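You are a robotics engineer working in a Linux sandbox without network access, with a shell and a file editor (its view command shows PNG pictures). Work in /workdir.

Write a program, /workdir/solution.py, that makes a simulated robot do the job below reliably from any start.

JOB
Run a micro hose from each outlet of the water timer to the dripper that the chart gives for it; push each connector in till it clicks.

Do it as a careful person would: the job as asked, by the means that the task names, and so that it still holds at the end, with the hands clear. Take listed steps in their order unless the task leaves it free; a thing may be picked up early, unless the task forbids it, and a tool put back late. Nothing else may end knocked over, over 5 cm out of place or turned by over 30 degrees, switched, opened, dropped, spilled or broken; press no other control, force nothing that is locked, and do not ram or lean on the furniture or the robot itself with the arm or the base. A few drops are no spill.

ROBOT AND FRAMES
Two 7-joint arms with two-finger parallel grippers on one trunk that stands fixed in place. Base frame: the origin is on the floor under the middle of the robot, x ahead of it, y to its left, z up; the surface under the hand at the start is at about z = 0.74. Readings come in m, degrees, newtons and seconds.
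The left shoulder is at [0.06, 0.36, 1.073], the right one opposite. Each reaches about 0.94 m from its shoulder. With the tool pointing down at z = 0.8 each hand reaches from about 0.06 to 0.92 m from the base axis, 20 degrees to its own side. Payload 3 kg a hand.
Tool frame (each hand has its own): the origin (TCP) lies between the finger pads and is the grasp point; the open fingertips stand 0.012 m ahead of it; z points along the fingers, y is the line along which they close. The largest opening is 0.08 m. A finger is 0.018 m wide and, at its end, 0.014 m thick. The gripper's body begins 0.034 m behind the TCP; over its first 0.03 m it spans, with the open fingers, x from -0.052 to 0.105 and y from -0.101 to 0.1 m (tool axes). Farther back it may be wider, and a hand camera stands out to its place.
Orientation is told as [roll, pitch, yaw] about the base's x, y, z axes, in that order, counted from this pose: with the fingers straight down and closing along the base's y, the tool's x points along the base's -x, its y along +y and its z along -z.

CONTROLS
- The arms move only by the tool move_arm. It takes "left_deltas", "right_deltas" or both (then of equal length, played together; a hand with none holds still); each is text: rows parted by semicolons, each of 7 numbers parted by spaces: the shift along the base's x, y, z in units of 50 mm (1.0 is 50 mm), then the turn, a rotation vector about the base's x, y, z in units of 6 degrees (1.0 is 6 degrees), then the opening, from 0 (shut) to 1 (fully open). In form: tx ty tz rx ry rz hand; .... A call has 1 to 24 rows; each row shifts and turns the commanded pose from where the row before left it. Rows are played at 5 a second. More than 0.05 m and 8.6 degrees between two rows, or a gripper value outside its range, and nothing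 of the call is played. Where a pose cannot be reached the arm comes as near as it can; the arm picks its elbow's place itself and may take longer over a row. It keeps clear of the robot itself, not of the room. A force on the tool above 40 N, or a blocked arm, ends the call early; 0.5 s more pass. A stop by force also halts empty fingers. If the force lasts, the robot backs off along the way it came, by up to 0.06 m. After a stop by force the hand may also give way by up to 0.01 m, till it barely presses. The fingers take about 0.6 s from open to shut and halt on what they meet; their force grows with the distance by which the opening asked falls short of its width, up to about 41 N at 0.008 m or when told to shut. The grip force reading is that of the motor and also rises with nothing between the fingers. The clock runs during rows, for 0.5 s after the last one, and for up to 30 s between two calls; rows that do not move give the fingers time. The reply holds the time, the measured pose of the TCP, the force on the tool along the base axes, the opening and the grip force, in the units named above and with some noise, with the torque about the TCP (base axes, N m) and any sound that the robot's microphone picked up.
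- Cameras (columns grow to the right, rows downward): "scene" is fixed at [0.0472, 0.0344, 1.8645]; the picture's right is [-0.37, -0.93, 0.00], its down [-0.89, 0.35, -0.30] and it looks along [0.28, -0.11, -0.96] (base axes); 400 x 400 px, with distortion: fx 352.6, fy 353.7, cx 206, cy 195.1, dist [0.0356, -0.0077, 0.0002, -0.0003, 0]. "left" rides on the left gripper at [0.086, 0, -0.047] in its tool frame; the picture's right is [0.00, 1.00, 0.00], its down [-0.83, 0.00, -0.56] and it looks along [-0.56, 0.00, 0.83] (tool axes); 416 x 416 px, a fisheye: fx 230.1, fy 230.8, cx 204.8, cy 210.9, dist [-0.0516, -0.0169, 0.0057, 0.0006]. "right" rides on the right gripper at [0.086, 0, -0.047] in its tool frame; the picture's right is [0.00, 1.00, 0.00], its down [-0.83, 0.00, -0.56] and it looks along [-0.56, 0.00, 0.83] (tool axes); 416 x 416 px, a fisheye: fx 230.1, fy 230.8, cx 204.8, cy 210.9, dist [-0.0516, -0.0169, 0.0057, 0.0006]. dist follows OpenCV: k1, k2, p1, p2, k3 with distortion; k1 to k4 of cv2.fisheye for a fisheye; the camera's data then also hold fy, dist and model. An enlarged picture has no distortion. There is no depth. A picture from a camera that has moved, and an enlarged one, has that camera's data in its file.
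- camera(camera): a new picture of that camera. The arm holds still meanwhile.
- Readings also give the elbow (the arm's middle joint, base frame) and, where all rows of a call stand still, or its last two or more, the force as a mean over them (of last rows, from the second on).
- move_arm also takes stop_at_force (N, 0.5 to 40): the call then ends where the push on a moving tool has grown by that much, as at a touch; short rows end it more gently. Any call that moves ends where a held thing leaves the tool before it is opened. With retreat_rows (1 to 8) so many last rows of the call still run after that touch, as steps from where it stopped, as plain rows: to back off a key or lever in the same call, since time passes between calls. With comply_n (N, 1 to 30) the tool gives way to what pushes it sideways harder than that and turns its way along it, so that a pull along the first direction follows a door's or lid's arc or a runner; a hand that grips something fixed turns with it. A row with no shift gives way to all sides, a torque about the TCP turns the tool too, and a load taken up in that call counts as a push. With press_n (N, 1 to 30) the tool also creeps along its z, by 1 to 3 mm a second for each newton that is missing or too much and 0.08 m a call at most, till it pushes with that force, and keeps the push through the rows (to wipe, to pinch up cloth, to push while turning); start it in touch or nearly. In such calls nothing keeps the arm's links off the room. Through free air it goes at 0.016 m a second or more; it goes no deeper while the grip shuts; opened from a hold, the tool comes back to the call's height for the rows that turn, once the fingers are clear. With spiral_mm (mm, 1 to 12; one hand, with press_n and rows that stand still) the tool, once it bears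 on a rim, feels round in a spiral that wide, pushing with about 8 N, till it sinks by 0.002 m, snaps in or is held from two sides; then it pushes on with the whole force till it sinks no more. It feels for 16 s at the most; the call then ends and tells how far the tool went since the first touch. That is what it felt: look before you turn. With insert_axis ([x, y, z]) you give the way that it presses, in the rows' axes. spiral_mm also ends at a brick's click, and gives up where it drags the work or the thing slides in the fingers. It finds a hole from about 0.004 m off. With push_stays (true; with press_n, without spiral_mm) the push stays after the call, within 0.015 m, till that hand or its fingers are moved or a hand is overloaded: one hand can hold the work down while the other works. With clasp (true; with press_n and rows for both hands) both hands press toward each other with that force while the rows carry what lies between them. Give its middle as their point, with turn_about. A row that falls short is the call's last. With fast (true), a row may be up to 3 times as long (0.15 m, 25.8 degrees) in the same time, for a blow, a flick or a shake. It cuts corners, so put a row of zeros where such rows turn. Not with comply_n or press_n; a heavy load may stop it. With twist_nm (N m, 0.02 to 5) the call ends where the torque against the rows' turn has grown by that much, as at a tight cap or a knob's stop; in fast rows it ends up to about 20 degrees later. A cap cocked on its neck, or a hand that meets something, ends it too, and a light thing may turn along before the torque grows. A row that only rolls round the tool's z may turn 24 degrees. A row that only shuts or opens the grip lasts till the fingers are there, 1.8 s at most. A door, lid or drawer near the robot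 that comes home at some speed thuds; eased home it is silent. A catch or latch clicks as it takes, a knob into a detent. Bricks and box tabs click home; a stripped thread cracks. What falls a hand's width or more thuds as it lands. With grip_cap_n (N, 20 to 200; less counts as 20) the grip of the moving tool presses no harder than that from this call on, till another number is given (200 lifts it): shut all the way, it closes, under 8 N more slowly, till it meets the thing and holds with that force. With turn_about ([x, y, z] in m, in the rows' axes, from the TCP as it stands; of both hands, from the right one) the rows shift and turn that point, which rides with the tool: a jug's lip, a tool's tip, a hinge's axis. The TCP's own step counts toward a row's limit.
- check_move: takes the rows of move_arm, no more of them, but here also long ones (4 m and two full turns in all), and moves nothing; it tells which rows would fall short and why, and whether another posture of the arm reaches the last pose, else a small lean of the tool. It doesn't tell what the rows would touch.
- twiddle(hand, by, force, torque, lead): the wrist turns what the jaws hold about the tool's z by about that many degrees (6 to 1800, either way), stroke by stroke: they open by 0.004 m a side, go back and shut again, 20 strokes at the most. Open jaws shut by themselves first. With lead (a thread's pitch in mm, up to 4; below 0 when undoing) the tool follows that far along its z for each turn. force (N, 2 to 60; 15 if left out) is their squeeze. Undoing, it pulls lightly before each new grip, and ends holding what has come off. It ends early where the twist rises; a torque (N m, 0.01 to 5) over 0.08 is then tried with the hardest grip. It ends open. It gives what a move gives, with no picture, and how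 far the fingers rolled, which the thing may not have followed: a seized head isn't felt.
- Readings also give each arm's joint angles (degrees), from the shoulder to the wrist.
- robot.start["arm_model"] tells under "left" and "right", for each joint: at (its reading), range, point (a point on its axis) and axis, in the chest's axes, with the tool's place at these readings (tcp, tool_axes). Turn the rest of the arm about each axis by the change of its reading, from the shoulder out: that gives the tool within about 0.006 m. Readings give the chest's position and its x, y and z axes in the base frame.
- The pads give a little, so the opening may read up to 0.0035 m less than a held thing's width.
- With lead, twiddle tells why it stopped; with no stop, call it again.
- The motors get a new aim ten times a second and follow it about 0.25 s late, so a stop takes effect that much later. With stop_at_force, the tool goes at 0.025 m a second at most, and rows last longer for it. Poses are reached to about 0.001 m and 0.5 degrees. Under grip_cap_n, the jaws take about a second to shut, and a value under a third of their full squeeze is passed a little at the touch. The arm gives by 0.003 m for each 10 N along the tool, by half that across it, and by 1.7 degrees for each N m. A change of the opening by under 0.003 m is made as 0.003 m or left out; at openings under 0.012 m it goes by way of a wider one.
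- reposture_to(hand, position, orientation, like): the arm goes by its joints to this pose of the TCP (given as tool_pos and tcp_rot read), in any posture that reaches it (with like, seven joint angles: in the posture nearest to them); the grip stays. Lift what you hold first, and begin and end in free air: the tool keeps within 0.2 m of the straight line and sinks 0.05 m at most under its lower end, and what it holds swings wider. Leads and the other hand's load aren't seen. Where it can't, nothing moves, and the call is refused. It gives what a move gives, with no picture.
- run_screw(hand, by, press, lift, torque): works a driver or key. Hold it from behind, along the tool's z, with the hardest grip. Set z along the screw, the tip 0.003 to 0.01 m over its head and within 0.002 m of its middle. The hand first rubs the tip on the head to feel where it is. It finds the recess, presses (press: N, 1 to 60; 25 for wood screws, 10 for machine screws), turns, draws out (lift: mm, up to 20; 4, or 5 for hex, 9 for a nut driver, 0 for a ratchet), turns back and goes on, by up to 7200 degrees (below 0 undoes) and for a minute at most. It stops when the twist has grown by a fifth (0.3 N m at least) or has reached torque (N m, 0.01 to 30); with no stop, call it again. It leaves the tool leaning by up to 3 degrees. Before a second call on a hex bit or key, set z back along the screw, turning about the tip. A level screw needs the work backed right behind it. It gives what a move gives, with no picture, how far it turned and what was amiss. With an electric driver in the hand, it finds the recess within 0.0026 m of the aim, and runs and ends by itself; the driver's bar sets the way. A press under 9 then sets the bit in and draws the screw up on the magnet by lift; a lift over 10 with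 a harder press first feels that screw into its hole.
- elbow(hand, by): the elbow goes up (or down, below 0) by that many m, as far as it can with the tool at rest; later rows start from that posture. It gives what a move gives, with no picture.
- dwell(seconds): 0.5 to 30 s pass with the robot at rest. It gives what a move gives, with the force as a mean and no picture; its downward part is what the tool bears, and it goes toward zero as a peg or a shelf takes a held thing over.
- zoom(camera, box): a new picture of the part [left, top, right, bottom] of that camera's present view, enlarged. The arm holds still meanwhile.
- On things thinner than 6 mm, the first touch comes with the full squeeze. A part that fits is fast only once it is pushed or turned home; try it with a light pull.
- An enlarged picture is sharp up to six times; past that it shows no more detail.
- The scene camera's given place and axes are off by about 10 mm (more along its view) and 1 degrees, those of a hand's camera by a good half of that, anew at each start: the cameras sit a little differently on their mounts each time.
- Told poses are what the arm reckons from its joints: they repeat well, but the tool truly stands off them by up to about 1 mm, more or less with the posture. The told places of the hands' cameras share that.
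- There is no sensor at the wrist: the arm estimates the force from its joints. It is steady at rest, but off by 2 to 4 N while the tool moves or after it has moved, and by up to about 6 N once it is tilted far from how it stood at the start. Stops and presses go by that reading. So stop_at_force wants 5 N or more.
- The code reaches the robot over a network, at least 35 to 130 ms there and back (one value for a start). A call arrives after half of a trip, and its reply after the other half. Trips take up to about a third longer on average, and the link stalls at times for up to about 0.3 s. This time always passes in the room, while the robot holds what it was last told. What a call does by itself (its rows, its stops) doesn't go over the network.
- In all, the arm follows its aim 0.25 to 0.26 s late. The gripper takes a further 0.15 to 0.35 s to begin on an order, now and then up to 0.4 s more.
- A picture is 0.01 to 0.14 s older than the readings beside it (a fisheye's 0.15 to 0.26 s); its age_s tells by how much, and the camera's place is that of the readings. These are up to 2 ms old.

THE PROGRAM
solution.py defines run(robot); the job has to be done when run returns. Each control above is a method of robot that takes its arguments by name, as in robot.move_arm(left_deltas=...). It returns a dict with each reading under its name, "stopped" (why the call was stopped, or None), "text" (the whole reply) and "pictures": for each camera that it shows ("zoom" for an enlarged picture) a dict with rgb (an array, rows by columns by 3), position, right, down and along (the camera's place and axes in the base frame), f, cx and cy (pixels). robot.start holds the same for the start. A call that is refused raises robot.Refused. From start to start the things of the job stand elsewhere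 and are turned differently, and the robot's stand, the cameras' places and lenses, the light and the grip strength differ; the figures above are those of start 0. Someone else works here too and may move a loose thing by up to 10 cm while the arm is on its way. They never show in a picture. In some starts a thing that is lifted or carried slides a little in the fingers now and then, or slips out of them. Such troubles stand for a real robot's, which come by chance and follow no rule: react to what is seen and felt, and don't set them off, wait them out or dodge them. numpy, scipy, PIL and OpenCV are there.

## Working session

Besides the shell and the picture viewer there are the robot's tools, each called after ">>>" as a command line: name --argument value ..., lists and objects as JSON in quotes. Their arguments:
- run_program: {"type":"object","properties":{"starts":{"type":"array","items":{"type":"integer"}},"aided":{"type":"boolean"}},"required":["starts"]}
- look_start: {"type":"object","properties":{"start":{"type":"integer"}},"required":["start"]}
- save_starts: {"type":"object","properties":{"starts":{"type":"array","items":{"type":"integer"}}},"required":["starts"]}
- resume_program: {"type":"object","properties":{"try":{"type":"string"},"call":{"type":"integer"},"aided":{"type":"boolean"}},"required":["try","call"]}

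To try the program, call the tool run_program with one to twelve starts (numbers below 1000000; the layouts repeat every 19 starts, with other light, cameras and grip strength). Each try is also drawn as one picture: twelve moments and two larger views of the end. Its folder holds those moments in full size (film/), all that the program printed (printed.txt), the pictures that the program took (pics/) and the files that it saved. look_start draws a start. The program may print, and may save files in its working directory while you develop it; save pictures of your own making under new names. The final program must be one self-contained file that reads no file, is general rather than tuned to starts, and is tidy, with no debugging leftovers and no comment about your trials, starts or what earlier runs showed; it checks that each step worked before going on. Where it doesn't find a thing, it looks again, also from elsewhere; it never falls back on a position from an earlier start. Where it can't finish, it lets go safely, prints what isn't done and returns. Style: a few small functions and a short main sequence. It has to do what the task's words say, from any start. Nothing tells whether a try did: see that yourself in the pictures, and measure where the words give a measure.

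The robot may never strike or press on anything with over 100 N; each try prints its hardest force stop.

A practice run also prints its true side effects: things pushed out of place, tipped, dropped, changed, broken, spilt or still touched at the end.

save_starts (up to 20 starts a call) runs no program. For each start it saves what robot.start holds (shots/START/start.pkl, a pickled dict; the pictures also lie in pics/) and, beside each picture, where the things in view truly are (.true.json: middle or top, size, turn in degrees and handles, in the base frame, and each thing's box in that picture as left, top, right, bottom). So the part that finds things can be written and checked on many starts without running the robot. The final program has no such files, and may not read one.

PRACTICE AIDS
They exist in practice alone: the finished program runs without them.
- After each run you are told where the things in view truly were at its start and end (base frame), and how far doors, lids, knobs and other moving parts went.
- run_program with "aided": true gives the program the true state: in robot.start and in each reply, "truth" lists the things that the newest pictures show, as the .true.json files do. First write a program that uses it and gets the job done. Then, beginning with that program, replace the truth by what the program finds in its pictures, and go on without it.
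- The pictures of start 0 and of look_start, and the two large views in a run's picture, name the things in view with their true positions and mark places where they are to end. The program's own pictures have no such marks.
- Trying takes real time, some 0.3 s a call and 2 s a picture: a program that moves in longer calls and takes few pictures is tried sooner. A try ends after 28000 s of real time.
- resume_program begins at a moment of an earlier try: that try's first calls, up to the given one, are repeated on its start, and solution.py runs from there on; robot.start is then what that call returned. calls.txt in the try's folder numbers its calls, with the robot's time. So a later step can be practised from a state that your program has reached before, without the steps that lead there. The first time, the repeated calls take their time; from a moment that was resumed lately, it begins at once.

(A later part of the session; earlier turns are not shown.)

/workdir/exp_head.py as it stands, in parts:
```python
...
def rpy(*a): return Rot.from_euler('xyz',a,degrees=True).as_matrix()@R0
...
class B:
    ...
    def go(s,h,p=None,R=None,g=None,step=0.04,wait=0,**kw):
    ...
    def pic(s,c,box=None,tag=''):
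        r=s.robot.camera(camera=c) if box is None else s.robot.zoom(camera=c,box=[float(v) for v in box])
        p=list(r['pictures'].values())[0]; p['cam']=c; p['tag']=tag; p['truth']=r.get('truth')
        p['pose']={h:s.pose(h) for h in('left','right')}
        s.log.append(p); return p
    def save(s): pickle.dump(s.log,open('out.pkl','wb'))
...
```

View /workdir/v/a.png

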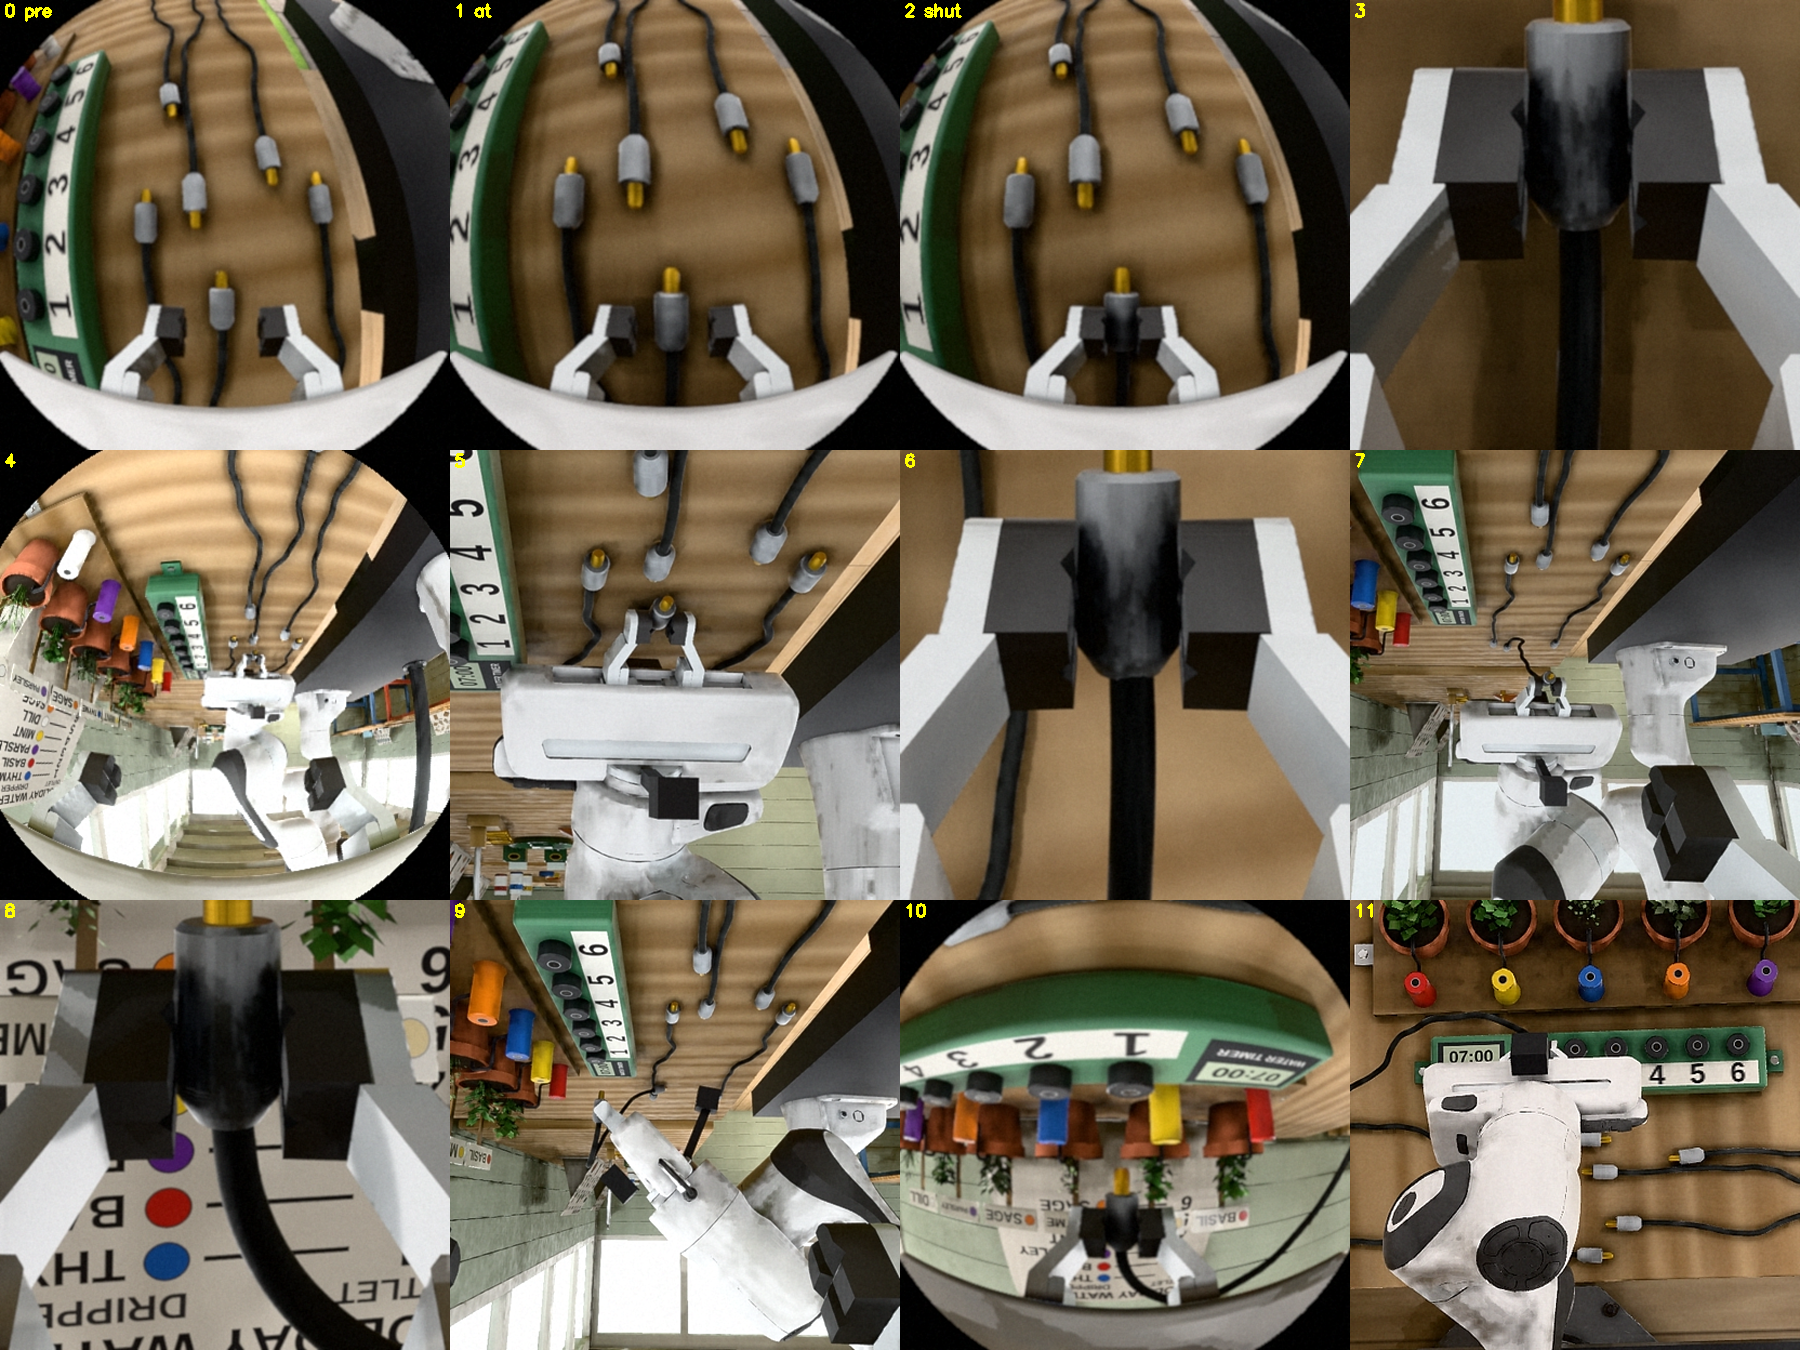

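```bash
cd /workdir; python3 - <<'EOF'
import json,pickle,numpy as np
exec(open('exp_head.py').read())
for i in range(19):
    t=json.load(open(f'shots/{i}/pics/000_scene.true.json'))
    s=pickle.load(open(f'shots/{i}/start.pkl','rb'))
    zs=sorted(set(th['centre'][2] for th in t['things'] if th['name']=='hose connector'))
    out=[]
    for h in('left','right'):
        p=s['pictures'][h]; R=rpy(*s[h+'_tcp_rot']); out.append((R.T@(p['position']-s[h+'_tool_pos']),R.T@p['along'],p['f'],p['rgb'].shape[0]))
    print(i,zs,s['chest position'],out[0],out[1][2])
EOF
cat exp_head.py > solution.py; cat >> solution.py <<'EOF'
def run(robot):
    b=B(robot)
    for h,o,sg in(('right','left',-1),('left','right',1)):
        b.go(o,[0.42,-sg*0.42,1.08],rpy(0,0,0))
        b.go(h,[0.50,-0.08,1.08],rpy(0,0,0),wait=1)
        b.pic(h,tag=h)
        p=b.pic(h,[48,20,368,340],tag=h)
    b.save()
EOF
```

```text
0 [0.747, 0.748] [-0.0002, -0.0001, 1.0727] (array([ 0.0857, -0.0002, -0.0476]), array([-0.5624, -0.0002,  0.8268]), 230.1, 416) 230.1
1 [0.747, 0.748, 0.749] [-0.0, 0.0001, 1.0731] (array([ 0.0855,  0.0001, -0.0474]), array([-0.5641, -0.0007,  0.8258]), 230.1, 416) 230.1
2 [0.747, 0.748] [-0.0, 0.0001, 1.0728] (array([ 0.086 ,  0.0006, -0.0478]), array([-0.5616, -0.0012,  0.8274]), 230.1, 416) 230.1
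3 [0.747] [-0.0, 0.0, 1.0728] (array([ 0.0858,  0.0003, -0.0473]), array([-0.5627,  0.    ,  0.8266]), 230.1, 416) 230.1
4 [0.747] [0.0002, -0.0001, 1.0728] (array([ 0.086 ,  0.0001, -0.0471]), array([-0.5621,  0.0009,  0.827 ]), 230.1, 416) 230.1
5 [0.747] [-0.0001, 0.0, 1.073] (array([ 0.0863, -0.0002, -0.0475]), array([-0.564 ,  0.0002,  0.8259]), 230.1, 416) 230.1
6 [0.747] [-0.0001, 0.0002, 1.0732] (array([ 0.0855,  0.0005, -0.0474]), array([-0.5637,  0.0011,  0.826 ]), 230.1, 416) 230.1
7 [0.747] [-0.0001, -0.0002, 1.0728] (array([ 0.0862,  0.0001, -0.0477]), array([-0.5618, -0.0005,  0.8272]), 230.1, 416) 230.1
8 [0.747] [-0.0001, 0.0, 1.073] (array([ 0.0857,  0.0004, -0.0475]), array([-0.562 , -0.0008,  0.8272]), 230.1, 416) 230.1
9 [0.747, 0.748] [-0.0002, 0.0, 1.0731] (array([ 0.0852, -0.0002, -0.0477]), array([-0.5613,  0.0003,  0.8277]), 230.1, 416) 230.1
10 [0.747] [0.0, -0.0, 1.073] (array([ 0.0856,  0.0002, -0.0474]), array([-0.5629, -0.0004,  0.8265]), 230.1, 416) 230.1
11 [0.747, 0.748] [-0.0001, -0.0, 1.073] (array([ 0.0853,  0.    , -0.0473]), array([-0.563 , -0.0012,  0.8264]), 230.1, 416) 230.1
12 [0.747, 0.748] [0.0001, 0.0, 1.0731] (array([ 0.0861,  0.    , -0.0472]), array([-0.5629, -0.0004,  0.8266]), 230.1, 416) 230.1
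13 [0.747] [-0.0001, 0.0, 1.0731] (array([ 0.0861,  0.0005, -0.0475]), array([-0.5633,  0.0008,  0.8263]), 230.1, 416) 230.1
14 [0.747] [0.0001, 0.0001, 1.0729] (array([ 0.0858,  0.0003, -0.0467]), array([-0.5614, -0.0012,  0.8276]), 230.1, 416) 230.1
15 [0.747, 0.748] [0.0, -0.0, 1.073] (array([ 0.0862,  0.0001, -0.0473]), array([-0.5634,  0.0006,  0.8261]), 230.1, 416) 230.1
16 [0.747, 0.748] [-0.0, -0.0001, 1.073] (array([ 0.0858,  0.0008, -0.0476]), array([-0.5628,  0.0006,  0.8266]), 230.1, 416) 230.1
17 [0.747, 0.748] [0.0001, 0.0001, 1.073] (array([ 0.0855,  0.0005, -0.0473]), array([-0.5623, -0.0009,  0.8269]), 230.1, 416) 230.1
18 [0.747] [-0.0002, 0.0002, 1.0729] (array([ 0.0858, -0.0005, -0.0476]), array([-0.5624, -0.0016,  0.8269]), 230.1, 416) 230.1
```

>>> run_program --starts '[5,11,8,16]'

```text
start 5: the program ran to its end; ended at 9 s after 8 calls; force stops 0; side effects: none; picture: runs/006_start5/film.png
truly, at the start (base frame, m): micro hose middle [0.244, 0.146, 0.744]; hose connector middle [0.237, 0.332, 0.747], turned -178.0 degrees; hose connector middle [0.252, -0.041, 0.747], turned -178.0 degrees; micro hose middle [0.272, -0.343, 0.744]; hose connector middle [0.239, -0.16, 0.747], turned -170.0 degrees; hose connector middle [0.306, -0.527, 0.747], turned -170.0 degrees; micro hose middle [0.261, 0.225, 0.744]; hose connector middle [0.259, 0.411, 0.747], turned 180.0 degrees; hose connector middle [0.263, 0.038, 0.747], turned 180.0 degrees; micro hose middle [0.337, -0.347, 0.744]; hose connector middle [0.29, -0.166, 0.747], turned -166.0 degrees; hose connector middle [0.384, -0.527, 0.747], turned -166.0 degrees; micro hose middle [0.363, 0.203, 0.744]; hose connector middle [0.384, 0.388, 0.747], turned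 173.0 degrees; hose connector middle [0.343, 0.018, 0.747], turned 173.0 degrees; micro hose middle [0.393, -0.315, 0.744]
truly, at the end (base frame, m): micro hose middle [0.244, 0.146, 0.744]; hose connector middle [0.237, 0.332, 0.747], turned -178.0 degrees; hose connector middle [0.252, -0.041, 0.747], turned -178.0 degrees; micro hose middle [0.272, -0.343, 0.744]; hose connector middle [0.239, -0.16, 0.747], turned -170.0 degrees; hose connector middle [0.306, -0.527, 0.747], turned -170.0 degrees; micro hose middle [0.261, 0.225, 0.744]; hose connector middle [0.259, 0.411, 0.747], turned 180.0 degrees; hose connector middle [0.263, 0.038, 0.747], turned 180.0 degrees; micro hose middle [0.337, -0.347, 0.744]; hose connector middle [0.29, -0.166, 0.747], turned -166.0 degrees; hose connector middle [0.384, -0.527, 0.747], turned -166.0 degrees; micro hose middle [0.363, 0.203, 0.744]; hose connector middle [0.384, 0.388, 0.747], turned 173.0 degrees; hose connector middle [0.343, 0.018, 0.747], turned 173.0 degrees; micro hose middle [0.393, -0.315, 0.744]
left 1.6 [0.4198, 0.42, 1.0792] [-0.1, -0.2, -0.1] F [-1.8, -0.7, 0.1] w 0.08 0.1 q [-3.6, -33.6, -5.4, 149.7, -3.2, 63.6, -6.7] stop None []
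    err [-0.2  0.  -0.8] | []
right 2.7 [0.5001, -0.0794, 1.0801] [-0.1, 0.0, -0.1] F [0.5, -0.4, -0.6] w 0.08 0.1 q [23.2, -4.8, 9.1, 122.8, 0.8, 62.0, 32.0] stop None []
    err [0.1 0.6 0.1] | []
right 5.2 [0.4191, -0.4205, 1.0798] [0.2, -0.1, 0.0] F [-0.6, -0.4, -0.1] w 0.08 0.1 q [5.6, -34.4, -13.9, 149.4, -8.4, 64.4, -2.3] stop None []
    err [-0.9 -0.5 -0.2] | []
left 8.6 [0.5001, -0.081, 1.0789] [0.0, 0.0, -0.1] F [-0.1, -1.6, 1.8] w 0.08 0.0 q [19.1, 14.3, 28.6, 100.7, -7.4, 66.9, 49.8] stop None []
    err [ 0.1 -1.  -1.1] | []

start 11: the program ran to its end; ended at 10 s after 8 calls; force stops 0; side effects: none; picture: runs/006_start11/film.png
truly, at the start (base frame, m): micro hose middle [0.493, 0.163, 0.746]; hose connector middle [0.459, 0.342, 0.747], turned -67.0 degrees; hose connector middle [0.5, -0.022, 0.747], turned -174.0 degrees; micro hose middle [0.506, -0.344, 0.744]; hose connector middle [0.48, -0.161, 0.747], turned -176.0 degrees; hose connector middle [0.538, -0.527, 0.747], turned -170.0 degrees; micro hose middle [0.494, 0.202, 0.746]; hose connector middle [0.519, 0.387, 0.747], turned 178.0 degrees; hose connector middle [0.454, 0.02, 0.747], turned -138.0 degrees; micro hose middle [0.569, -0.244, 0.746]; hose connector middle [0.497, -0.074, 0.747], turned -164.0 degrees; hose connector middle [0.683, -0.384, 0.748], turned -39.0 degrees; micro hose middle [0.579, 0.235, 0.744]; hose connector middle [0.601, 0.42, 0.747], turned 173.0 degrees; hose connector middle [0.558, 0.049, 0.747], turned 173.0 degrees; micro hose middle [0.603, -0.294, 0.744]
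truly, at the end (base frame, m): micro hose middle [0.493, 0.163, 0.746]; hose connector middle [0.459, 0.342, 0.747], turned -67.0 degrees; hose connector middle [0.5, -0.022, 0.747], turned -174.0 degrees; micro hose middle [0.506, -0.344, 0.744]; hose connector middle [0.48, -0.161, 0.747], turned -176.0 degrees; hose connector middle [0.538, -0.527, 0.747], turned -170.0 degrees; micro hose middle [0.494, 0.202, 0.746]; hose connector middle [0.519, 0.387, 0.747], turned 178.0 degrees; hose connector middle [0.454, 0.02, 0.747], turned -138.0 degrees; micro hose middle [0.569, -0.244, 0.746]; hose connector middle [0.497, -0.074, 0.747], turned -164.0 degrees; hose connector middle [0.683, -0.384, 0.748], turned -39.0 degrees; micro hose middle [0.579, 0.235, 0.744]; hose connector middle [0.601, 0.42, 0.747], turned 173.0 degrees; hose connector middle [0.558, 0.049, 0.747], turned 173.0 degrees; micro hose middle [0.603, -0.294, 0.744]
left 2.1 [0.4194, 0.4205, 1.0796] [-0.1, -0.1, 0.0] F [-0.9, 1.1, -0.2] w 0.0799 0.2 q [-0.6, -33.7, -8.2, 149.5, -5.0, 63.9, -5.2] stop None []
    err [-0.6  0.5 -0.4] | []
right 3.5 [0.4995, -0.08, 1.0801] [0.0, 0.0, 0.0] F [2.0, 2.0, 1.4] w 0.0799 0.0 q [20.6, -5.0, 11.6, 122.9, 1.1, 62.0, 31.7] stop None []
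    err [-0.5  0.   0.1] | []
right 6.0 [0.4195, -0.42, 1.0794] [0.2, 0.0, 0.0] F [3.5, 2.4, 1.4] w 0.0799 0.1 q [3.7, -34.0, -12.1, 149.5, -7.3, 64.1, -3.2] stop None []
    err [-0.5  0.  -0.6] | []
left 9.4 [0.5006, -0.0804, 1.0802] [0.0, 0.0, 0.0] F [-1.9, 1.7, -0.7] w 0.0799 0.0 q [21.9, 13.9, 25.4, 100.6, -6.4, 67.0, 49.2] stop None []
    err [ 0.6 -0.4  0.2] | []

start 8: the program ran to its end; ended at 11 s after 8 calls; force stops 0; side effects: none; picture: runs/006_start8/film.png
truly, at the start (base frame, m): micro hose middle [0.24, 0.117, 0.744]; hose connector middle [0.241, 0.304, 0.747], turned 179.0 degrees; hose connector middle [0.238, -0.069, 0.747], turned 179.0 degrees; micro hose middle [0.215, -0.331, 0.744]; hose connector middle [0.207, -0.145, 0.747], turned -178.0 degrees; hose connector middle [0.223, -0.518, 0.747], turned -178.0 degrees; micro hose middle [0.292, 0.148, 0.744]; hose connector middle [0.291, 0.335, 0.747], turned 180.0 degrees; hose connector middle [0.293, -0.038, 0.747], turned 180.0 degrees; micro hose middle [0.258, -0.346, 0.744]; hose connector middle [0.249, -0.16, 0.747], turned -178.0 degrees; hose connector middle [0.267, -0.532, 0.747], turned -178.0 degrees; micro hose middle [0.337, 0.09, 0.744]; hose connector middle [0.35, 0.276, 0.747], turned 175.0 degrees; hose connector middle [0.323, -0.096, 0.747], turned 175.0 degrees; micro hose middle [0.314, -0.375, 0.744]
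truly, at the end (base frame, m): micro hose middle [0.24, 0.117, 0.744]; hose connector middle [0.241, 0.304, 0.747], turned 179.0 degrees; hose connector middle [0.238, -0.069, 0.747], turned 179.0 degrees; micro hose middle [0.215, -0.331, 0.744]; hose connector middle [0.207, -0.145, 0.747], turned -178.0 degrees; hose connector middle [0.223, -0.518, 0.747], turned -178.0 degrees; micro hose middle [0.292, 0.148, 0.744]; hose connector middle [0.291, 0.335, 0.747], turned 180.0 degrees; hose connector middle [0.293, -0.038, 0.747], turned 180.0 degrees; micro hose middle [0.258, -0.346, 0.744]; hose connector middle [0.249, -0.16, 0.747], turned -178.0 degrees; hose connector middle [0.267, -0.532, 0.747], turned -178.0 degrees; micro hose middle [0.337, 0.09, 0.744]; hose connector middle [0.35, 0.276, 0.747], turned 175.0 degrees; hose connector middle [0.323, -0.096, 0.747], turned 175.0 degrees; micro hose middle [0.314, -0.375, 0.744]
left 2.4 [0.4188, 0.4203, 1.0794] [-0.2, -0.1, 0.0] F [1.2, -1.9, 2.3] w 0.0801 0.0 q [3.2, -34.2, -11.7, 149.6, -7.1, 64.1, -3.5] stop None []
    err [-1.2  0.3 -0.6] | []
right 4.2 [0.5001, -0.0788, 1.0799] [-0.1, 0.1, -0.1] F [1.9, -0.8, -1.5] w 0.0801 0.0 q [13.0, -4.9, 19.1, 122.6, 1.8, 62.2, 31.3] stop None []
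    err [ 0.1  1.2 -0.1] | []
right 7.7 [0.4206, -0.4183, 1.0799] [0.0, 0.2, -0.1] F [2.8, 2.2, 0.0] w 0.0801 0.1 q [-2.0, -33.2, -6.6, 149.2, -4.0, 64.0, -5.6] stop None []
    err [ 0.6  1.7 -0.1] | []
left 11.1 [0.5, -0.0806, 1.0791] [0.1, 0.0, 0.0] F [1.5, -2.4, 1.0] w 0.0801 0.0 q [25.4, 13.5, 21.6, 100.8, -5.4, 66.8, 48.6] stop None []
    err [ 0.  -0.6 -0.9] | []

start 16: the program ran to its end; ended at 12 s after 8 calls; force stops 0; side effects: none; picture: runs/006_start16/film.png
truly, at the start (base frame, m): micro hose middle [0.275, 0.078, 0.744]; hose connector middle [0.291, -0.107, 0.747], turned -175.0 degrees; micro hose middle [0.265, -0.44, 0.744]; hose connector middle [0.259, -0.254, 0.747], turned -179.0 degrees; hose connector middle [0.27, -0.627, 0.747], turned -179.0 degrees; micro hose middle [0.368, 0.095, 0.744]; hose connector middle [0.401, 0.278, 0.747], turned 172.0 degrees; hose connector middle [0.336, -0.089, 0.747], turned 171.0 degrees; micro hose middle [0.311, -0.441, 0.746]; hose connector middle [0.338, -0.257, 0.747], turned -90.0 degrees; hose connector middle [0.31, -0.625, 0.747], turned -171.0 degrees; micro hose middle [0.378, 0.021, 0.745]; hose connector middle [0.361, 0.206, 0.748], turned -135.0 degrees; hose connector middle [0.388, -0.165, 0.747], turned 180.0 degrees; micro hose middle [0.324, -0.382, 0.744]; hose connector middle [0.281, -0.204, 0.747], turned -174.0 degrees
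truly, at the end (base frame, m): micro hose middle [0.275, 0.078, 0.744]; hose connector middle [0.258, 0.264, 0.747], turned -175.0 degrees; hose connector middle [0.291, -0.107, 0.747], turned -175.0 degrees; micro hose middle [0.265, -0.44, 0.744]; hose connector middle [0.259, -0.254, 0.747], turned -179.0 degrees; hose connector middle [0.27, -0.627, 0.747], turned -179.0 degrees; micro hose middle [0.368, 0.095, 0.744]; hose connector middle [0.401, 0.278, 0.747], turned 172.0 degrees; hose connector middle [0.336, -0.089, 0.747], turned 171.0 degrees; micro hose middle [0.311, -0.441, 0.746]; hose connector middle [0.338, -0.257, 0.747], turned -90.0 degrees; hose connector middle [0.31, -0.625, 0.747], turned -171.0 degrees; micro hose middle [0.378, 0.021, 0.745]; hose connector middle [0.361, 0.206, 0.748], turned -135.0 degrees; hose connector middle [0.388, -0.165, 0.747], turned 180.0 degrees; micro hose middle [0.324, -0.382, 0.744]
left 3.2 [0.4201, 0.4205, 1.0798] [-0.1, -0.1, 0.0] F [-0.4, -0.6, -0.1] w 0.0799 0.1 q [4.3, -34.1, -12.7, 149.4, -7.7, 64.1, -2.9] stop None []
    err [ 0.1  0.5 -0.2] | []
right 6.0 [0.4993, -0.0804, 1.08] [-0.1, 0.0, 0.0] F [-0.4, -2.0, 0.9] w 0.0799 0.1 q [3.7, -5.6, 28.0, 122.9, 2.9, 62.1, 30.2] stop None []
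    err [-0.7 -0.4  0. ] | []
right 8.5 [0.4196, -0.4211, 1.08] [0.2, -0.1, 0.1] F [0.3, 0.1, 1.6] w 0.0799 0.1 q [-10.2, -33.3, 0.4, 149.5, 0.5, 63.8, -10.1] stop None []
    err [-0.4 -1.1  0. ] | []
left 11.9 [0.501, -0.0807, 1.08] [0.1, -0.1, 0.0] F [-1.0, 1.1, -2.3] w 0.0799 0.1 q [26.4, 13.5, 20.5, 100.6, -5.2, 66.8, 48.4] stop None []
    err [ 1.  -0.7  0. ] | []
```

```bash
cd /workdir; ls runs; python3 - <<'EOF'
import pickle,cv2,numpy as np,glob
rows=[]
for r in sorted(glob.glob('runs/*'))[-4:]:
    o=pickle.load(open(r+'/out.pkl','rb'))
    rows.append(np.vstack([o[0]['rgb'],o[3]['rgb']])[:,:,::-1])
cv2.imwrite('v/a.png',np.hstack(rows))
EOF
```

```text
002_start3
003_start3
004_start3
005_start3
006_start11
006_start16
006_start5
006_start8
```

View /workdir/v/a.png

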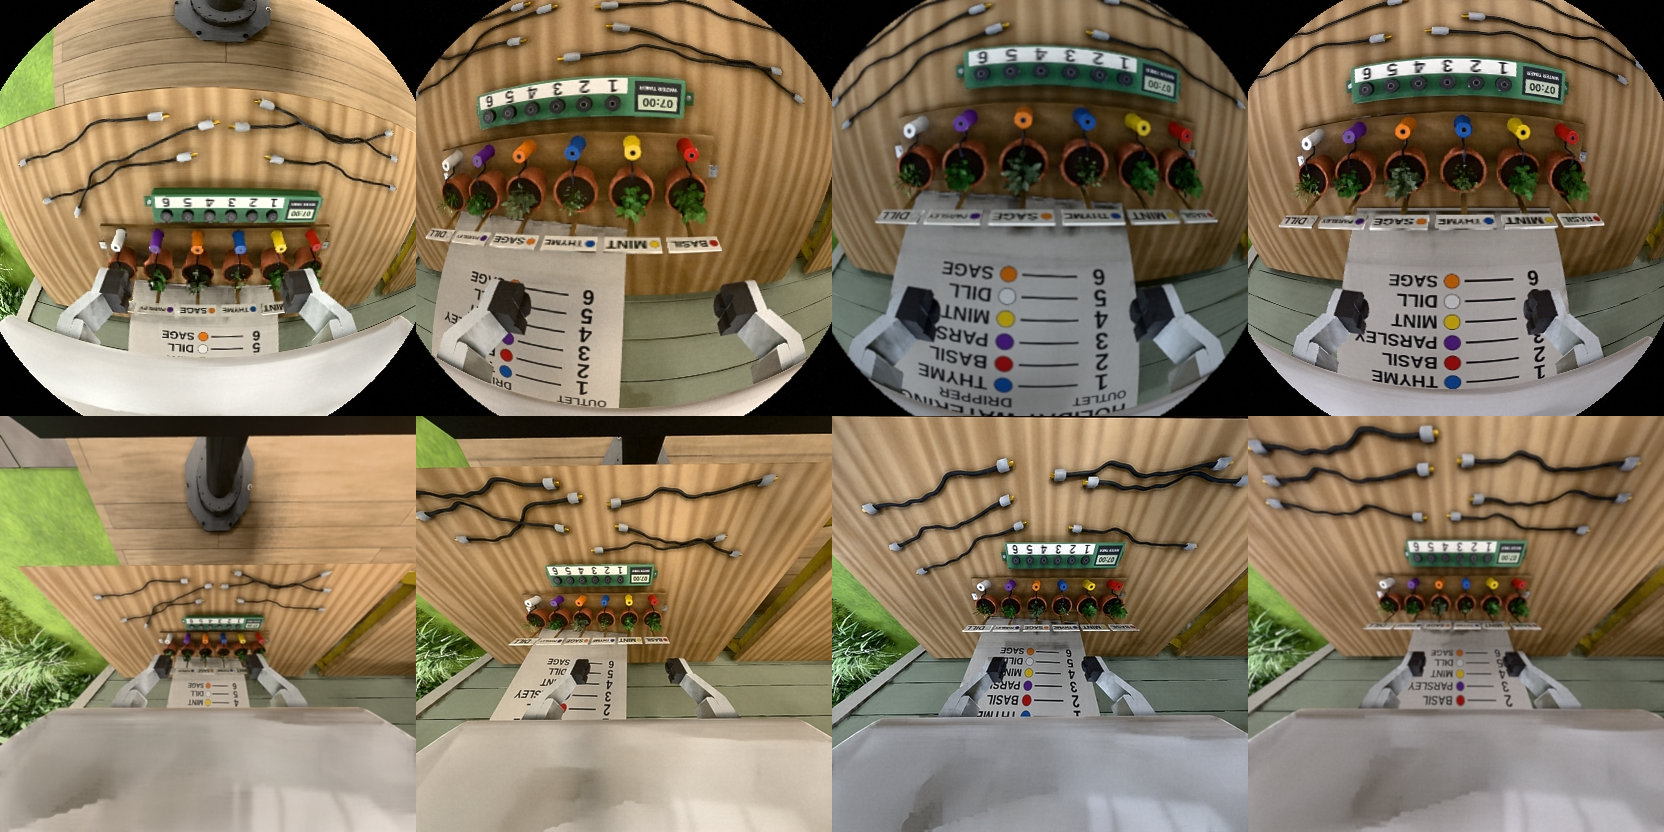

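```bash
cd /workdir; mkdir -p src; cat > src/a_geom.py <<'EOF'
"""Run a micro hose from each outlet of the water timer to the dripper that the chart gives for it."""
import cv2
import numpy as np
from scipy import ndimage
from scipy.optimize import least_squares, linear_sum_assignment
from scipy.spatial.transform import Rotation

# ---------------------------------------------------------------- measures (m)
TABLE = 0.74
OUTLET_TOP, OUTLET_PITCH = 0.045, 0.042
DRIPPER_TOP, DRIPPER_PITCH = 0.060, 0.090
BARREL_R, BARREL, PIN_R, PIN = 0.0072, 0.025, 0.003, 0.012
HOSE_R, HOSE = 0.003, 0.35
JAW = 0.08
CAMERA_AT = np.array([0.0858, 0.0, -0.0474])
CAMERA_AXES = np.array([[0, -0.8268, -0.5625], [1, 0, 0], [0, -0.5625, 0.8268]])
UP = np.array([0.0, 0.0, 1.0])
DOWNWARD = np.diag([-1.0, 1.0, -1.0])
HANDS = ("left", "right")


class Trouble(Exception):
    """A step did not work."""


# ---------------------------------------------------------------- geometry
def unit(v):
    v = np.asarray(v, float)
    return v / np.maximum(np.linalg.norm(v, axis=-1, keepdims=True), 1e-12)


def dist(a, b):
    return np.linalg.norm(np.asarray(a) - b, axis=-1)


def turn(axis, degrees):
    return Rotation.from_rotvec(unit(axis) * np.radians(degrees)).as_matrix()


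def heading(v):
    return np.degrees(np.arctan2(v[1], v[0]))


def towards(degrees):
    return np.array([np.cos(np.radians(degrees)), np.sin(np.radians(degrees)), 0.0])


def wrap(degrees):
    return (degrees + 180) % 360 - 180


def attitude(yaw, lean=0.0):
    """Tool axes; the fingers point down and, by lean degrees, away from the camera's side."""
    return turn(UP, yaw) @ turn([0, 1, 0], -lean) @ DOWNWARD


def at_height(p, z):
    return np.array([p[0], p[1], z])


def meet(origins, directions):
    """The point nearest to some rays."""
    across = [np.eye(3) - np.outer(d, d) for d in directions]
    return np.linalg.solve(sum(across), sum(a @ o for a, o in zip(across, origins)))


class Picture:
    """A picture with its camera; fix is the camera's true offset (shift, turn) from its told place."""

    def __init__(self, data, fix):
        self.data, self.fix = data, fix
        self.rgb = data.get("rgb")
        self.focal = np.array([data["f"], data.get("fy", data["f"])])
        self.middle = np.array([data["cx"], data["cy"]])
        self.fisheye = data.get("model") == "fisheye"
        self.told_axes = np.stack([data["right"], data["down"], data["along"]], 1)

    @property
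    def position(self):
        return self.data["position"] + self.told_axes @ self.fix[:3]

    @property
    def axes(self):
        return self.told_axes @ Rotation.from_rotvec(self.fix[3:]).as_matrix()

    def _bend(self, angle):
        return 1 + sum(k * angle ** (2 * i + 2) for i, k in enumerate(self.data["dist"]))

    def project(self, points):
        c = (np.asarray(points) - self.position) @ self.axes
        if self.fisheye:
            r = np.maximum(np.linalg.norm(c[..., :2], axis=-1), 1e-9)
            angle = np.minimum(np.arctan2(r, c[..., 2]), 1.5)
            scale = angle * self._bend(angle) / r
        else:
            scale = 1 / np.maximum(c[..., 2], 1e-6)
        return self.middle + self.focal * c[..., :2] * scale[..., None]

    def rays(self, pixels):
        xy = (np.asarray(pixels) - self.middle) / self.focal
        if self.fisheye:
            r = angle = np.maximum(np.linalg.norm(xy, axis=-1, keepdims=True), 1e-9)
            for _ in range(12):
                angle = r / self._bend(angle)
            xy = xy * np.tan(angle) / r
        return unit(np.concatenate([xy, np.ones_like(xy[..., :1])], -1)) @ self.axes.T

    def on_level(self, pixels, z):
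        d = self.rays(pixels)
        return self.position + d * ((z - self.position[2]) / d[..., 2:])

    def sample(self, points):
        """Colours (0..1) at a grid of points, and where the picture shows the room rather than the hand."""
        uv = self.project(points).astype(np.float32)
        rgb = cv2.remap(self.rgb, uv[..., 0], uv[..., 1], cv2.INTER_CUBIC, borderMode=cv2.BORDER_REPLICATE)
        c = unit((points - self.position) @ self.axes)
        seen = (uv.min(-1) >= 0) & (uv.max(-1) <= self.rgb.shape[0] - 1) & (c[..., 1] < 0.58 * c[..., 2] + 0.1)
        if self.fisheye:
            seen &= c[..., 2] > 0.6
        return rgb.astype(np.float32) / 255, seen


class Grid:
    """A level grid of points; rows run along the given heading, columns to its left."""

    def __init__(self, centre, half, step, yaw=0.0):
        self.centre, self.step = np.asarray(centre, float), step
        self.axes = np.stack([towards(yaw), towards(yaw + 90)])
        self.half = np.round(np.broadcast_to(half, 2) / step).astype(int)
        self.points = self.point(np.moveaxis(np.indices(2 * self.half + 1), 0, -1))

    def point(self, cell):
        return self.centre + (np.asarray(cell) - self.half) * self.step @ self.axes

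    def cell(self, point):
        return (np.asarray(point) - self.centre) @ self.axes.T / self.step + self.half
EOF
cat > src/c_sockets.py <<'EOF'


# ---------------------------------------------------------------- sockets
def hue_sat_val(rgb):
    return np.moveaxis(cv2.cvtColor(np.ascontiguousarray(rgb, np.float32), cv2.COLOR_RGB2HSV), -1, 0)


def find_timer(picture):
    """Middle and heading (towards the drippers) of the long blue-green body, or None."""
    grid = Grid([0.55, 0, TABLE + 0.033], (0.4, 0.6), 0.002)
    rgb, seen = picture.sample(grid.points)
    hue, sat, val = hue_sat_val(rgb)
    green = seen & (hue > 122) & (hue < 185) & (sat > 0.25) & (val > 0.08)
    green = cv2.morphologyEx(green.astype(np.uint8), cv2.MORPH_CLOSE, np.ones((7, 7), np.uint8))
    for outline in sorted(cv2.findContours(green, cv2.RETR_EXTERNAL, cv2.CHAIN_APPROX_NONE)[0], key=len, reverse=True):
        corners = grid.point(cv2.boxPoints(cv2.minAreaRect(outline))[:, ::-1])
        short, long = sorted(corners[1:3] - corners[:2], key=np.linalg.norm)
        if 0.045 < np.linalg.norm(short) < 0.11 and 0.28 < np.linalg.norm(long) < 0.44:
            return corners.mean(0), heading(short * np.sign(short[0]))
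    return None


def ring_scores(picture, grid):
    """For each grid point, how well it is the middle of a dark hole in a light ring: (all round, on average)."""
    rgb, seen = picture.sample(grid.points)
    light = rgb.min(-1)
    n = int(0.005 / grid.step) + 1
    rows, columns = np.mgrid[-n:n + 1, -n:n + 1] * grid.step
    radius, angle = np.hypot(rows, columns), np.arctan2(rows, columns)
    ring, hole = np.exp(-((radius - 0.0041) / 0.0005) ** 2), 1 / (1 + np.exp((radius - 0.003) / 0.0002))
    sectors = []
    for a in np.arange(8) * np.pi / 4:
        part = np.exp(6 * np.cos(angle - a))
        kernel = ring * part / (ring * part).sum() - hole * part / (hole * part).sum()
        sectors.append(cv2.filter2D(light, -1, kernel))
    return np.min(sectors, 0) * seen, np.mean(sectors, 0) * seen


def find_hole(picture, guess, reach):
    """Pixel of the socket's hole near the guess, or None."""
    grid = Grid(guess, reach + 0.005, 0.0003)
    weakest, mean = ring_scores(picture, grid)
    weakest = weakest * (dist(grid.points, guess) < reach)
    cell = np.unravel_index(weakest.argmax(), weakest.shape)
    if weakest[cell] < 0.035:
        return None
    near = dist(grid.points, grid.points[cell]) < 0.0015
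    weight = np.maximum(mean - 0.7 * mean[near].max(), 0) * near
    return picture.project(grid.point(ndimage.center_of_mass(weight)))


def find_row(pictures, centre, half, yaw, pitch):
    """Six evenly spaced holes near the centre, from left to right, or None."""
    grid = Grid(centre, half, 0.0005, yaw)
    score = np.max([ring_scores(p, grid)[0] for p in pictures], 0)
    score = np.clip(ndimage.maximum_filter(score, 15), 0, 0.15)[::4, ::4]
    cells = np.indices(score.shape).astype(float)
    best = (0, None)
    for swing in np.arange(-6, 6.1, 1.0):
        steps = np.outer(np.arange(2.5, -3, -1) * pitch / (4 * grid.step), towards(90 + swing)[:2])
        found = np.sort([ndimage.map_coordinates(score, cells + s[:, None, None], order=0) for s in steps], 0)
        total = ndimage.uniform_filter(found.sum(0) + 3 * found[0], 2)
        if total.max() > best[0]:
            best = total.max(), grid.point(4 * (np.unravel_index(total.argmax(), total.shape) + steps))
    return best[1] if best[0] > 0.4 else None


def adjust(sightings, sockets, fixes):
    """Fit the sockets' places and the hand cameras' offsets, in place, to (picture, socket, pixel) sightings."""
    guess = sockets.copy()

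    def errors(x):
        sockets[:] = x[:sockets.size].reshape(-1, 3)
        for fix, values in zip(fixes, x[sockets.size:].reshape(-1, 6)):
            fix[:] = values
        misses = []
        for picture, seen, pixels in sightings:
            scale = dist(sockets[seen], picture.position) / picture.focal[0] / 0.0005
            misses.append(((picture.project(sockets[seen]) - pixels) * scale[:, None]).ravel())
        leash = [np.concatenate([fix[:3] / 0.008, fix[3:] / 0.015]) for fix in fixes]
        return np.concatenate(misses + leash + [(sockets - guess).ravel() / 0.03])

    fit = least_squares(errors, np.concatenate([sockets.ravel(), *fixes]), loss="soft_l1", x_scale=0.001)
    return errors(fit.x)
EOF
cat > src/b_arm.py <<'EOF'


# ---------------------------------------------------------------- arms
class Arm:
    """One arm with its gripper and camera; all arms share the latest readings."""

    def __init__(self, robot, hand, readings):
        self.robot, self.hand, self.readings = robot, hand, readings
        self.side = 1 if hand == "left" else -1
        self.fix = np.zeros(6)
        self.lens = {k: v for k, v in robot.start["pictures"][hand].items() if k != "rgb"}
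        self.opening = JAW
        self.aim = self.pose

    def read(self, name):
        return np.array(self.readings[f"{self.hand}_{name}"])

    @property
    def pose(self):
        return self.read("tool_pos"), Rotation.from_euler("xyz", self.read("tcp_rot"), degrees=True).as_matrix() @ DOWNWARD

    def call(self, control, **arguments):
        reply = getattr(self.robot, control)(**arguments)
        self.readings.update(reply)
        return reply

    def rows(self, poses, step):
        """Rows of move_arm through the poses, from the present aim on."""
        rows, (p0, r0) = [], self.aim
        for p, r in poses:
            shift, spin = p - p0, Rotation.from_matrix(r @ r0.T).as_rotvec(degrees=True)
            n = int(max(1, np.ceil(np.linalg.norm(shift) / step), np.ceil(np.linalg.norm(spin) / 8)))
            rows += [[*(shift / n / 0.05), *(spin / n / 6), self.opening / JAW]] * n
            p0, r0 = p, r
        return [" ".join(f"{v:.5f}" for v in row) for row in rows]

    def move(self, *poses, opening=None, step=0.04, rest=1, **options):
        """Go through the poses (position, axes); returns whether the last one was reached."""
        if opening is not None:
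            self.opening = opening
        poses = [(np.asarray(p, float), r) for p, r in poses] or [self.aim]
        rows = self.rows(poses + poses[-1:] * rest, step)
        for i in range(0, len(rows), 24):
            reply = self.call("move_arm", **{self.hand + "_deltas": ";".join(rows[i:i + 24])}, **options)
            if reply["stopped"]:
                break
        (p, r), self.aim = self.pose, poses[-1]
        reached = not reply["stopped"] and dist(p, self.aim[0]) < 0.004 and np.trace(r.T @ self.aim[1]) > 2.997
        if not reached:
            self.aim = self.pose
        return reached

    def camera(self):
        """The hand camera as it stands now, without a picture."""
        p, r = self.pose
        right, down, along = (r @ CAMERA_AXES).T
        return Picture({**self.lens, "position": p + r @ CAMERA_AT, "right": right, "down": down, "along": along}, self.fix)

    def look(self, points=None, margin=0.0):
        """A picture of the whole view, or an enlarged one of the points and a margin round them."""
        if points is None:
            return Picture(self.robot.camera(camera=self.hand)["pictures"][self.hand], self.fix)
        camera, points = self.camera(), np.atleast_2d(points)
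        uv = camera.project(points)
        pad = camera.focal[0] * margin / dist(points, camera.position)[:, None]
        low, high = (uv - pad).min(0), (uv + pad).max(0)
        size = self.robot.start["pictures"][self.hand]["rgb"].shape[0]
        half = np.clip((high - low).max() / 2, size / 12, size / 3)
        middle = np.clip((low + high) / 2, half, size - half)
        box = [float(v) for v in (*(middle - half), *(middle + half))]
        return Picture(self.robot.zoom(camera=self.hand, box=box)["pictures"]["zoom"], self.fix)
EOF
cat > src/x_dev.py <<'EOF'


import pickle, time
np.set_printoptions(precision=4, suppress=True, linewidth=200)
LOG, PICS = [], []
def log(*a):
    LOG.append(' '.join(str(x) for x in a))
_look = Arm.look
def _look2(self, *a, **k):
    p = _look(self, *a, **k); d = dict(p.data); d.update(fix=self.fix.copy(), tag=self.hand[0]+' %.0f' % self.readings['time_s'], pose=self.pose, hand=self.hand, opening=self.opening); PICS.append(d); p.index = len(PICS)-1
    return p
Arm.look = _look2
_call = Arm.call
NCALL=[0]
def _call2(self, control, **k):
    r = _call(self, control, **k); h = self.hand
    if 'time_s' in r:
        extra = [l for l in r['text'].split('\n') if not l.startswith(('left_', 'right_', 'chest', 'time_s', 'left joints', 'right joints'))]
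        log('   ', control[:4], h[0], r['time_s'], r[h+'_tool_pos'], r[h+'_tcp_rot'], 'F', r[h+'_force'], 'w', r[h+'_grip_width'], 'q', [int(round(v)) for v in r[h+'_joint angles']], extra or '')
    return r
Arm.call = _call2
def scene(robot, box=None):
    r = robot.camera(camera='scene') if box is None else robot.zoom(camera='scene', box=[float(v) for v in box])
    d = dict(list(r['pictures'].values())[0]); d['tag'] = 'scene'; PICS.append(d)
def dump(**extra):
    pickle.dump(PICS, open('out.pkl', 'wb')); open('log.txt', 'w').write('\n'.join(LOG)+'\n'); pickle.dump(extra, open('extra.pkl', 'wb'))
EOF
cat > e1.py <<'EOF'
def run(robot):
  try:
    readings=dict(robot.start); arms=[Arm(robot,h,readings) for h in HANDS]; L,R=arms
    park=lambda a:a.move(([0.42,a.side*0.45,1.08],attitude(0)))
    park(L); R.move(([0.5,-0.08,1.08],attitude(0)))
    c,yaw=find_timer(R.look()); log(c,yaw)
    n,u=towards(yaw),towards(yaw+90)
    c=c-0.04*u+0.012*n
    R.move((at_height(c+0.08*n,1.02),attitude(yaw)))
    pics=[R.look([at_height(c+0.04*n+s*0.13*u,0.79)],0.14) for s in(1,-1)]
    o=find_row(pics,at_height(c,TABLE+OUTLET_TOP),(0.04,0.17),yaw,OUTLET_PITCH)
    d=find_row(pics,at_height(c+0.075*n,TABLE+DRIPPER_TOP),(0.06,0.32),yaw,DRIPPER_PITCH)
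    log(o,d)
    S=np.vstack([o,d]); sight=[]
    def see(p,reach):
        px=[find_hole(p,s,reach) for s in S]; i=[k for k in range(12) if px[k] is not None]
        log('seen',i); sight.append((p,i,np.array([px[k] for k in i])))
    for p in pics: see(p,0.008)
    m=S.mean(0)
    for a in(R,L):
        if a is L: park(R)
        for dy,lean,rng in[(55,0,0.24),(-55,0,0.24),(0,25,0.2),(0,-25,0.2)]:
            r=attitude(yaw+dy,lean); view=r@CAMERA_AXES@unit([0,-0.25,1])
            a.move((m-view*rng-r@CAMERA_AT,r))
            see(a.look([m],0.15),0.016)
        e=adjust(sight,S,[L.fix,R.fix]); log('rms',np.sqrt(np.mean(e**2))*0.5,np.abs(e).max()*0.5,L.fix,R.fix)
    log(S); log(np.diff(S,axis=0))
  finally: dump()
EOF
cat src/a_geom.py src/b_arm.py src/c_sockets.py src/x_dev.py e1.py > solution.py
```

```text
(no output)
```

>>> run_program --starts '[3]'

```text
start 3: the program ran to its end; ended at 34 s after 23 calls; force stops 0; side effects: none; picture: runs/007_start3/film.png
truly, at the start (base frame, m): micro hose middle [0.268, 0.085, 0.744]; hose connector middle [0.28, 0.271, 0.747], turned 176.0 degrees; hose connector middle [0.257, -0.101, 0.747], turned 176.0 degrees; micro hose middle [0.288, -0.318, 0.744]; hose connector middle [0.289, -0.131, 0.747], turned 179.0 degrees; hose connector middle [0.287, -0.505, 0.747], turned 179.0 degrees; micro hose middle [0.356, 0.144, 0.744]; hose connector middle [0.377, 0.329, 0.747], turned 173.0 degrees; hose connector middle [0.334, -0.042, 0.747], turned 173.0 degrees; micro hose middle [0.335, -0.294, 0.744]; hose connector middle [0.344, -0.108, 0.747], turned 177.0 degrees; hose connector middle [0.327, -0.481, 0.747], turned 177.0 degrees; micro hose middle [0.39, 0.083, 0.744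]; hose connector middle [0.402, 0.27, 0.747], turned 176.0 degrees; hose connector middle [0.379, -0.103, 0.747], turned 176.0 degrees; micro hose middle [0.376, -0.385, 0.744]
truly, at the end (base frame, m): micro hose middle [0.268, 0.085, 0.744]; hose connector middle [0.28, 0.271, 0.747], turned 176.0 degrees; hose connector middle [0.257, -0.101, 0.747], turned 176.0 degrees; micro hose middle [0.288, -0.318, 0.744]; hose connector middle [0.289, -0.131, 0.747], turned 179.0 degrees; hose connector middle [0.287, -0.505, 0.747], turned 179.0 degrees; micro hose middle [0.356, 0.144, 0.744]; hose connector middle [0.377, 0.329, 0.747], turned 173.0 degrees; hose connector middle [0.334, -0.042, 0.747], turned 173.0 degrees; micro hose middle [0.335, -0.294, 0.744]; hose connector middle [0.344, -0.108, 0.747], turned 177.0 degrees; hose connector middle [0.327, -0.481, 0.747], turned 177.0 degrees; micro hose middle [0.39, 0.083, 0.744]; hose connector middle [0.402, 0.27, 0.747], turned 176.0 degrees; hose connector middle [0.379, -0.103, 0.747], turned 176.0 degrees; micro hose middle [0.376, -0.385, 0.744]
```

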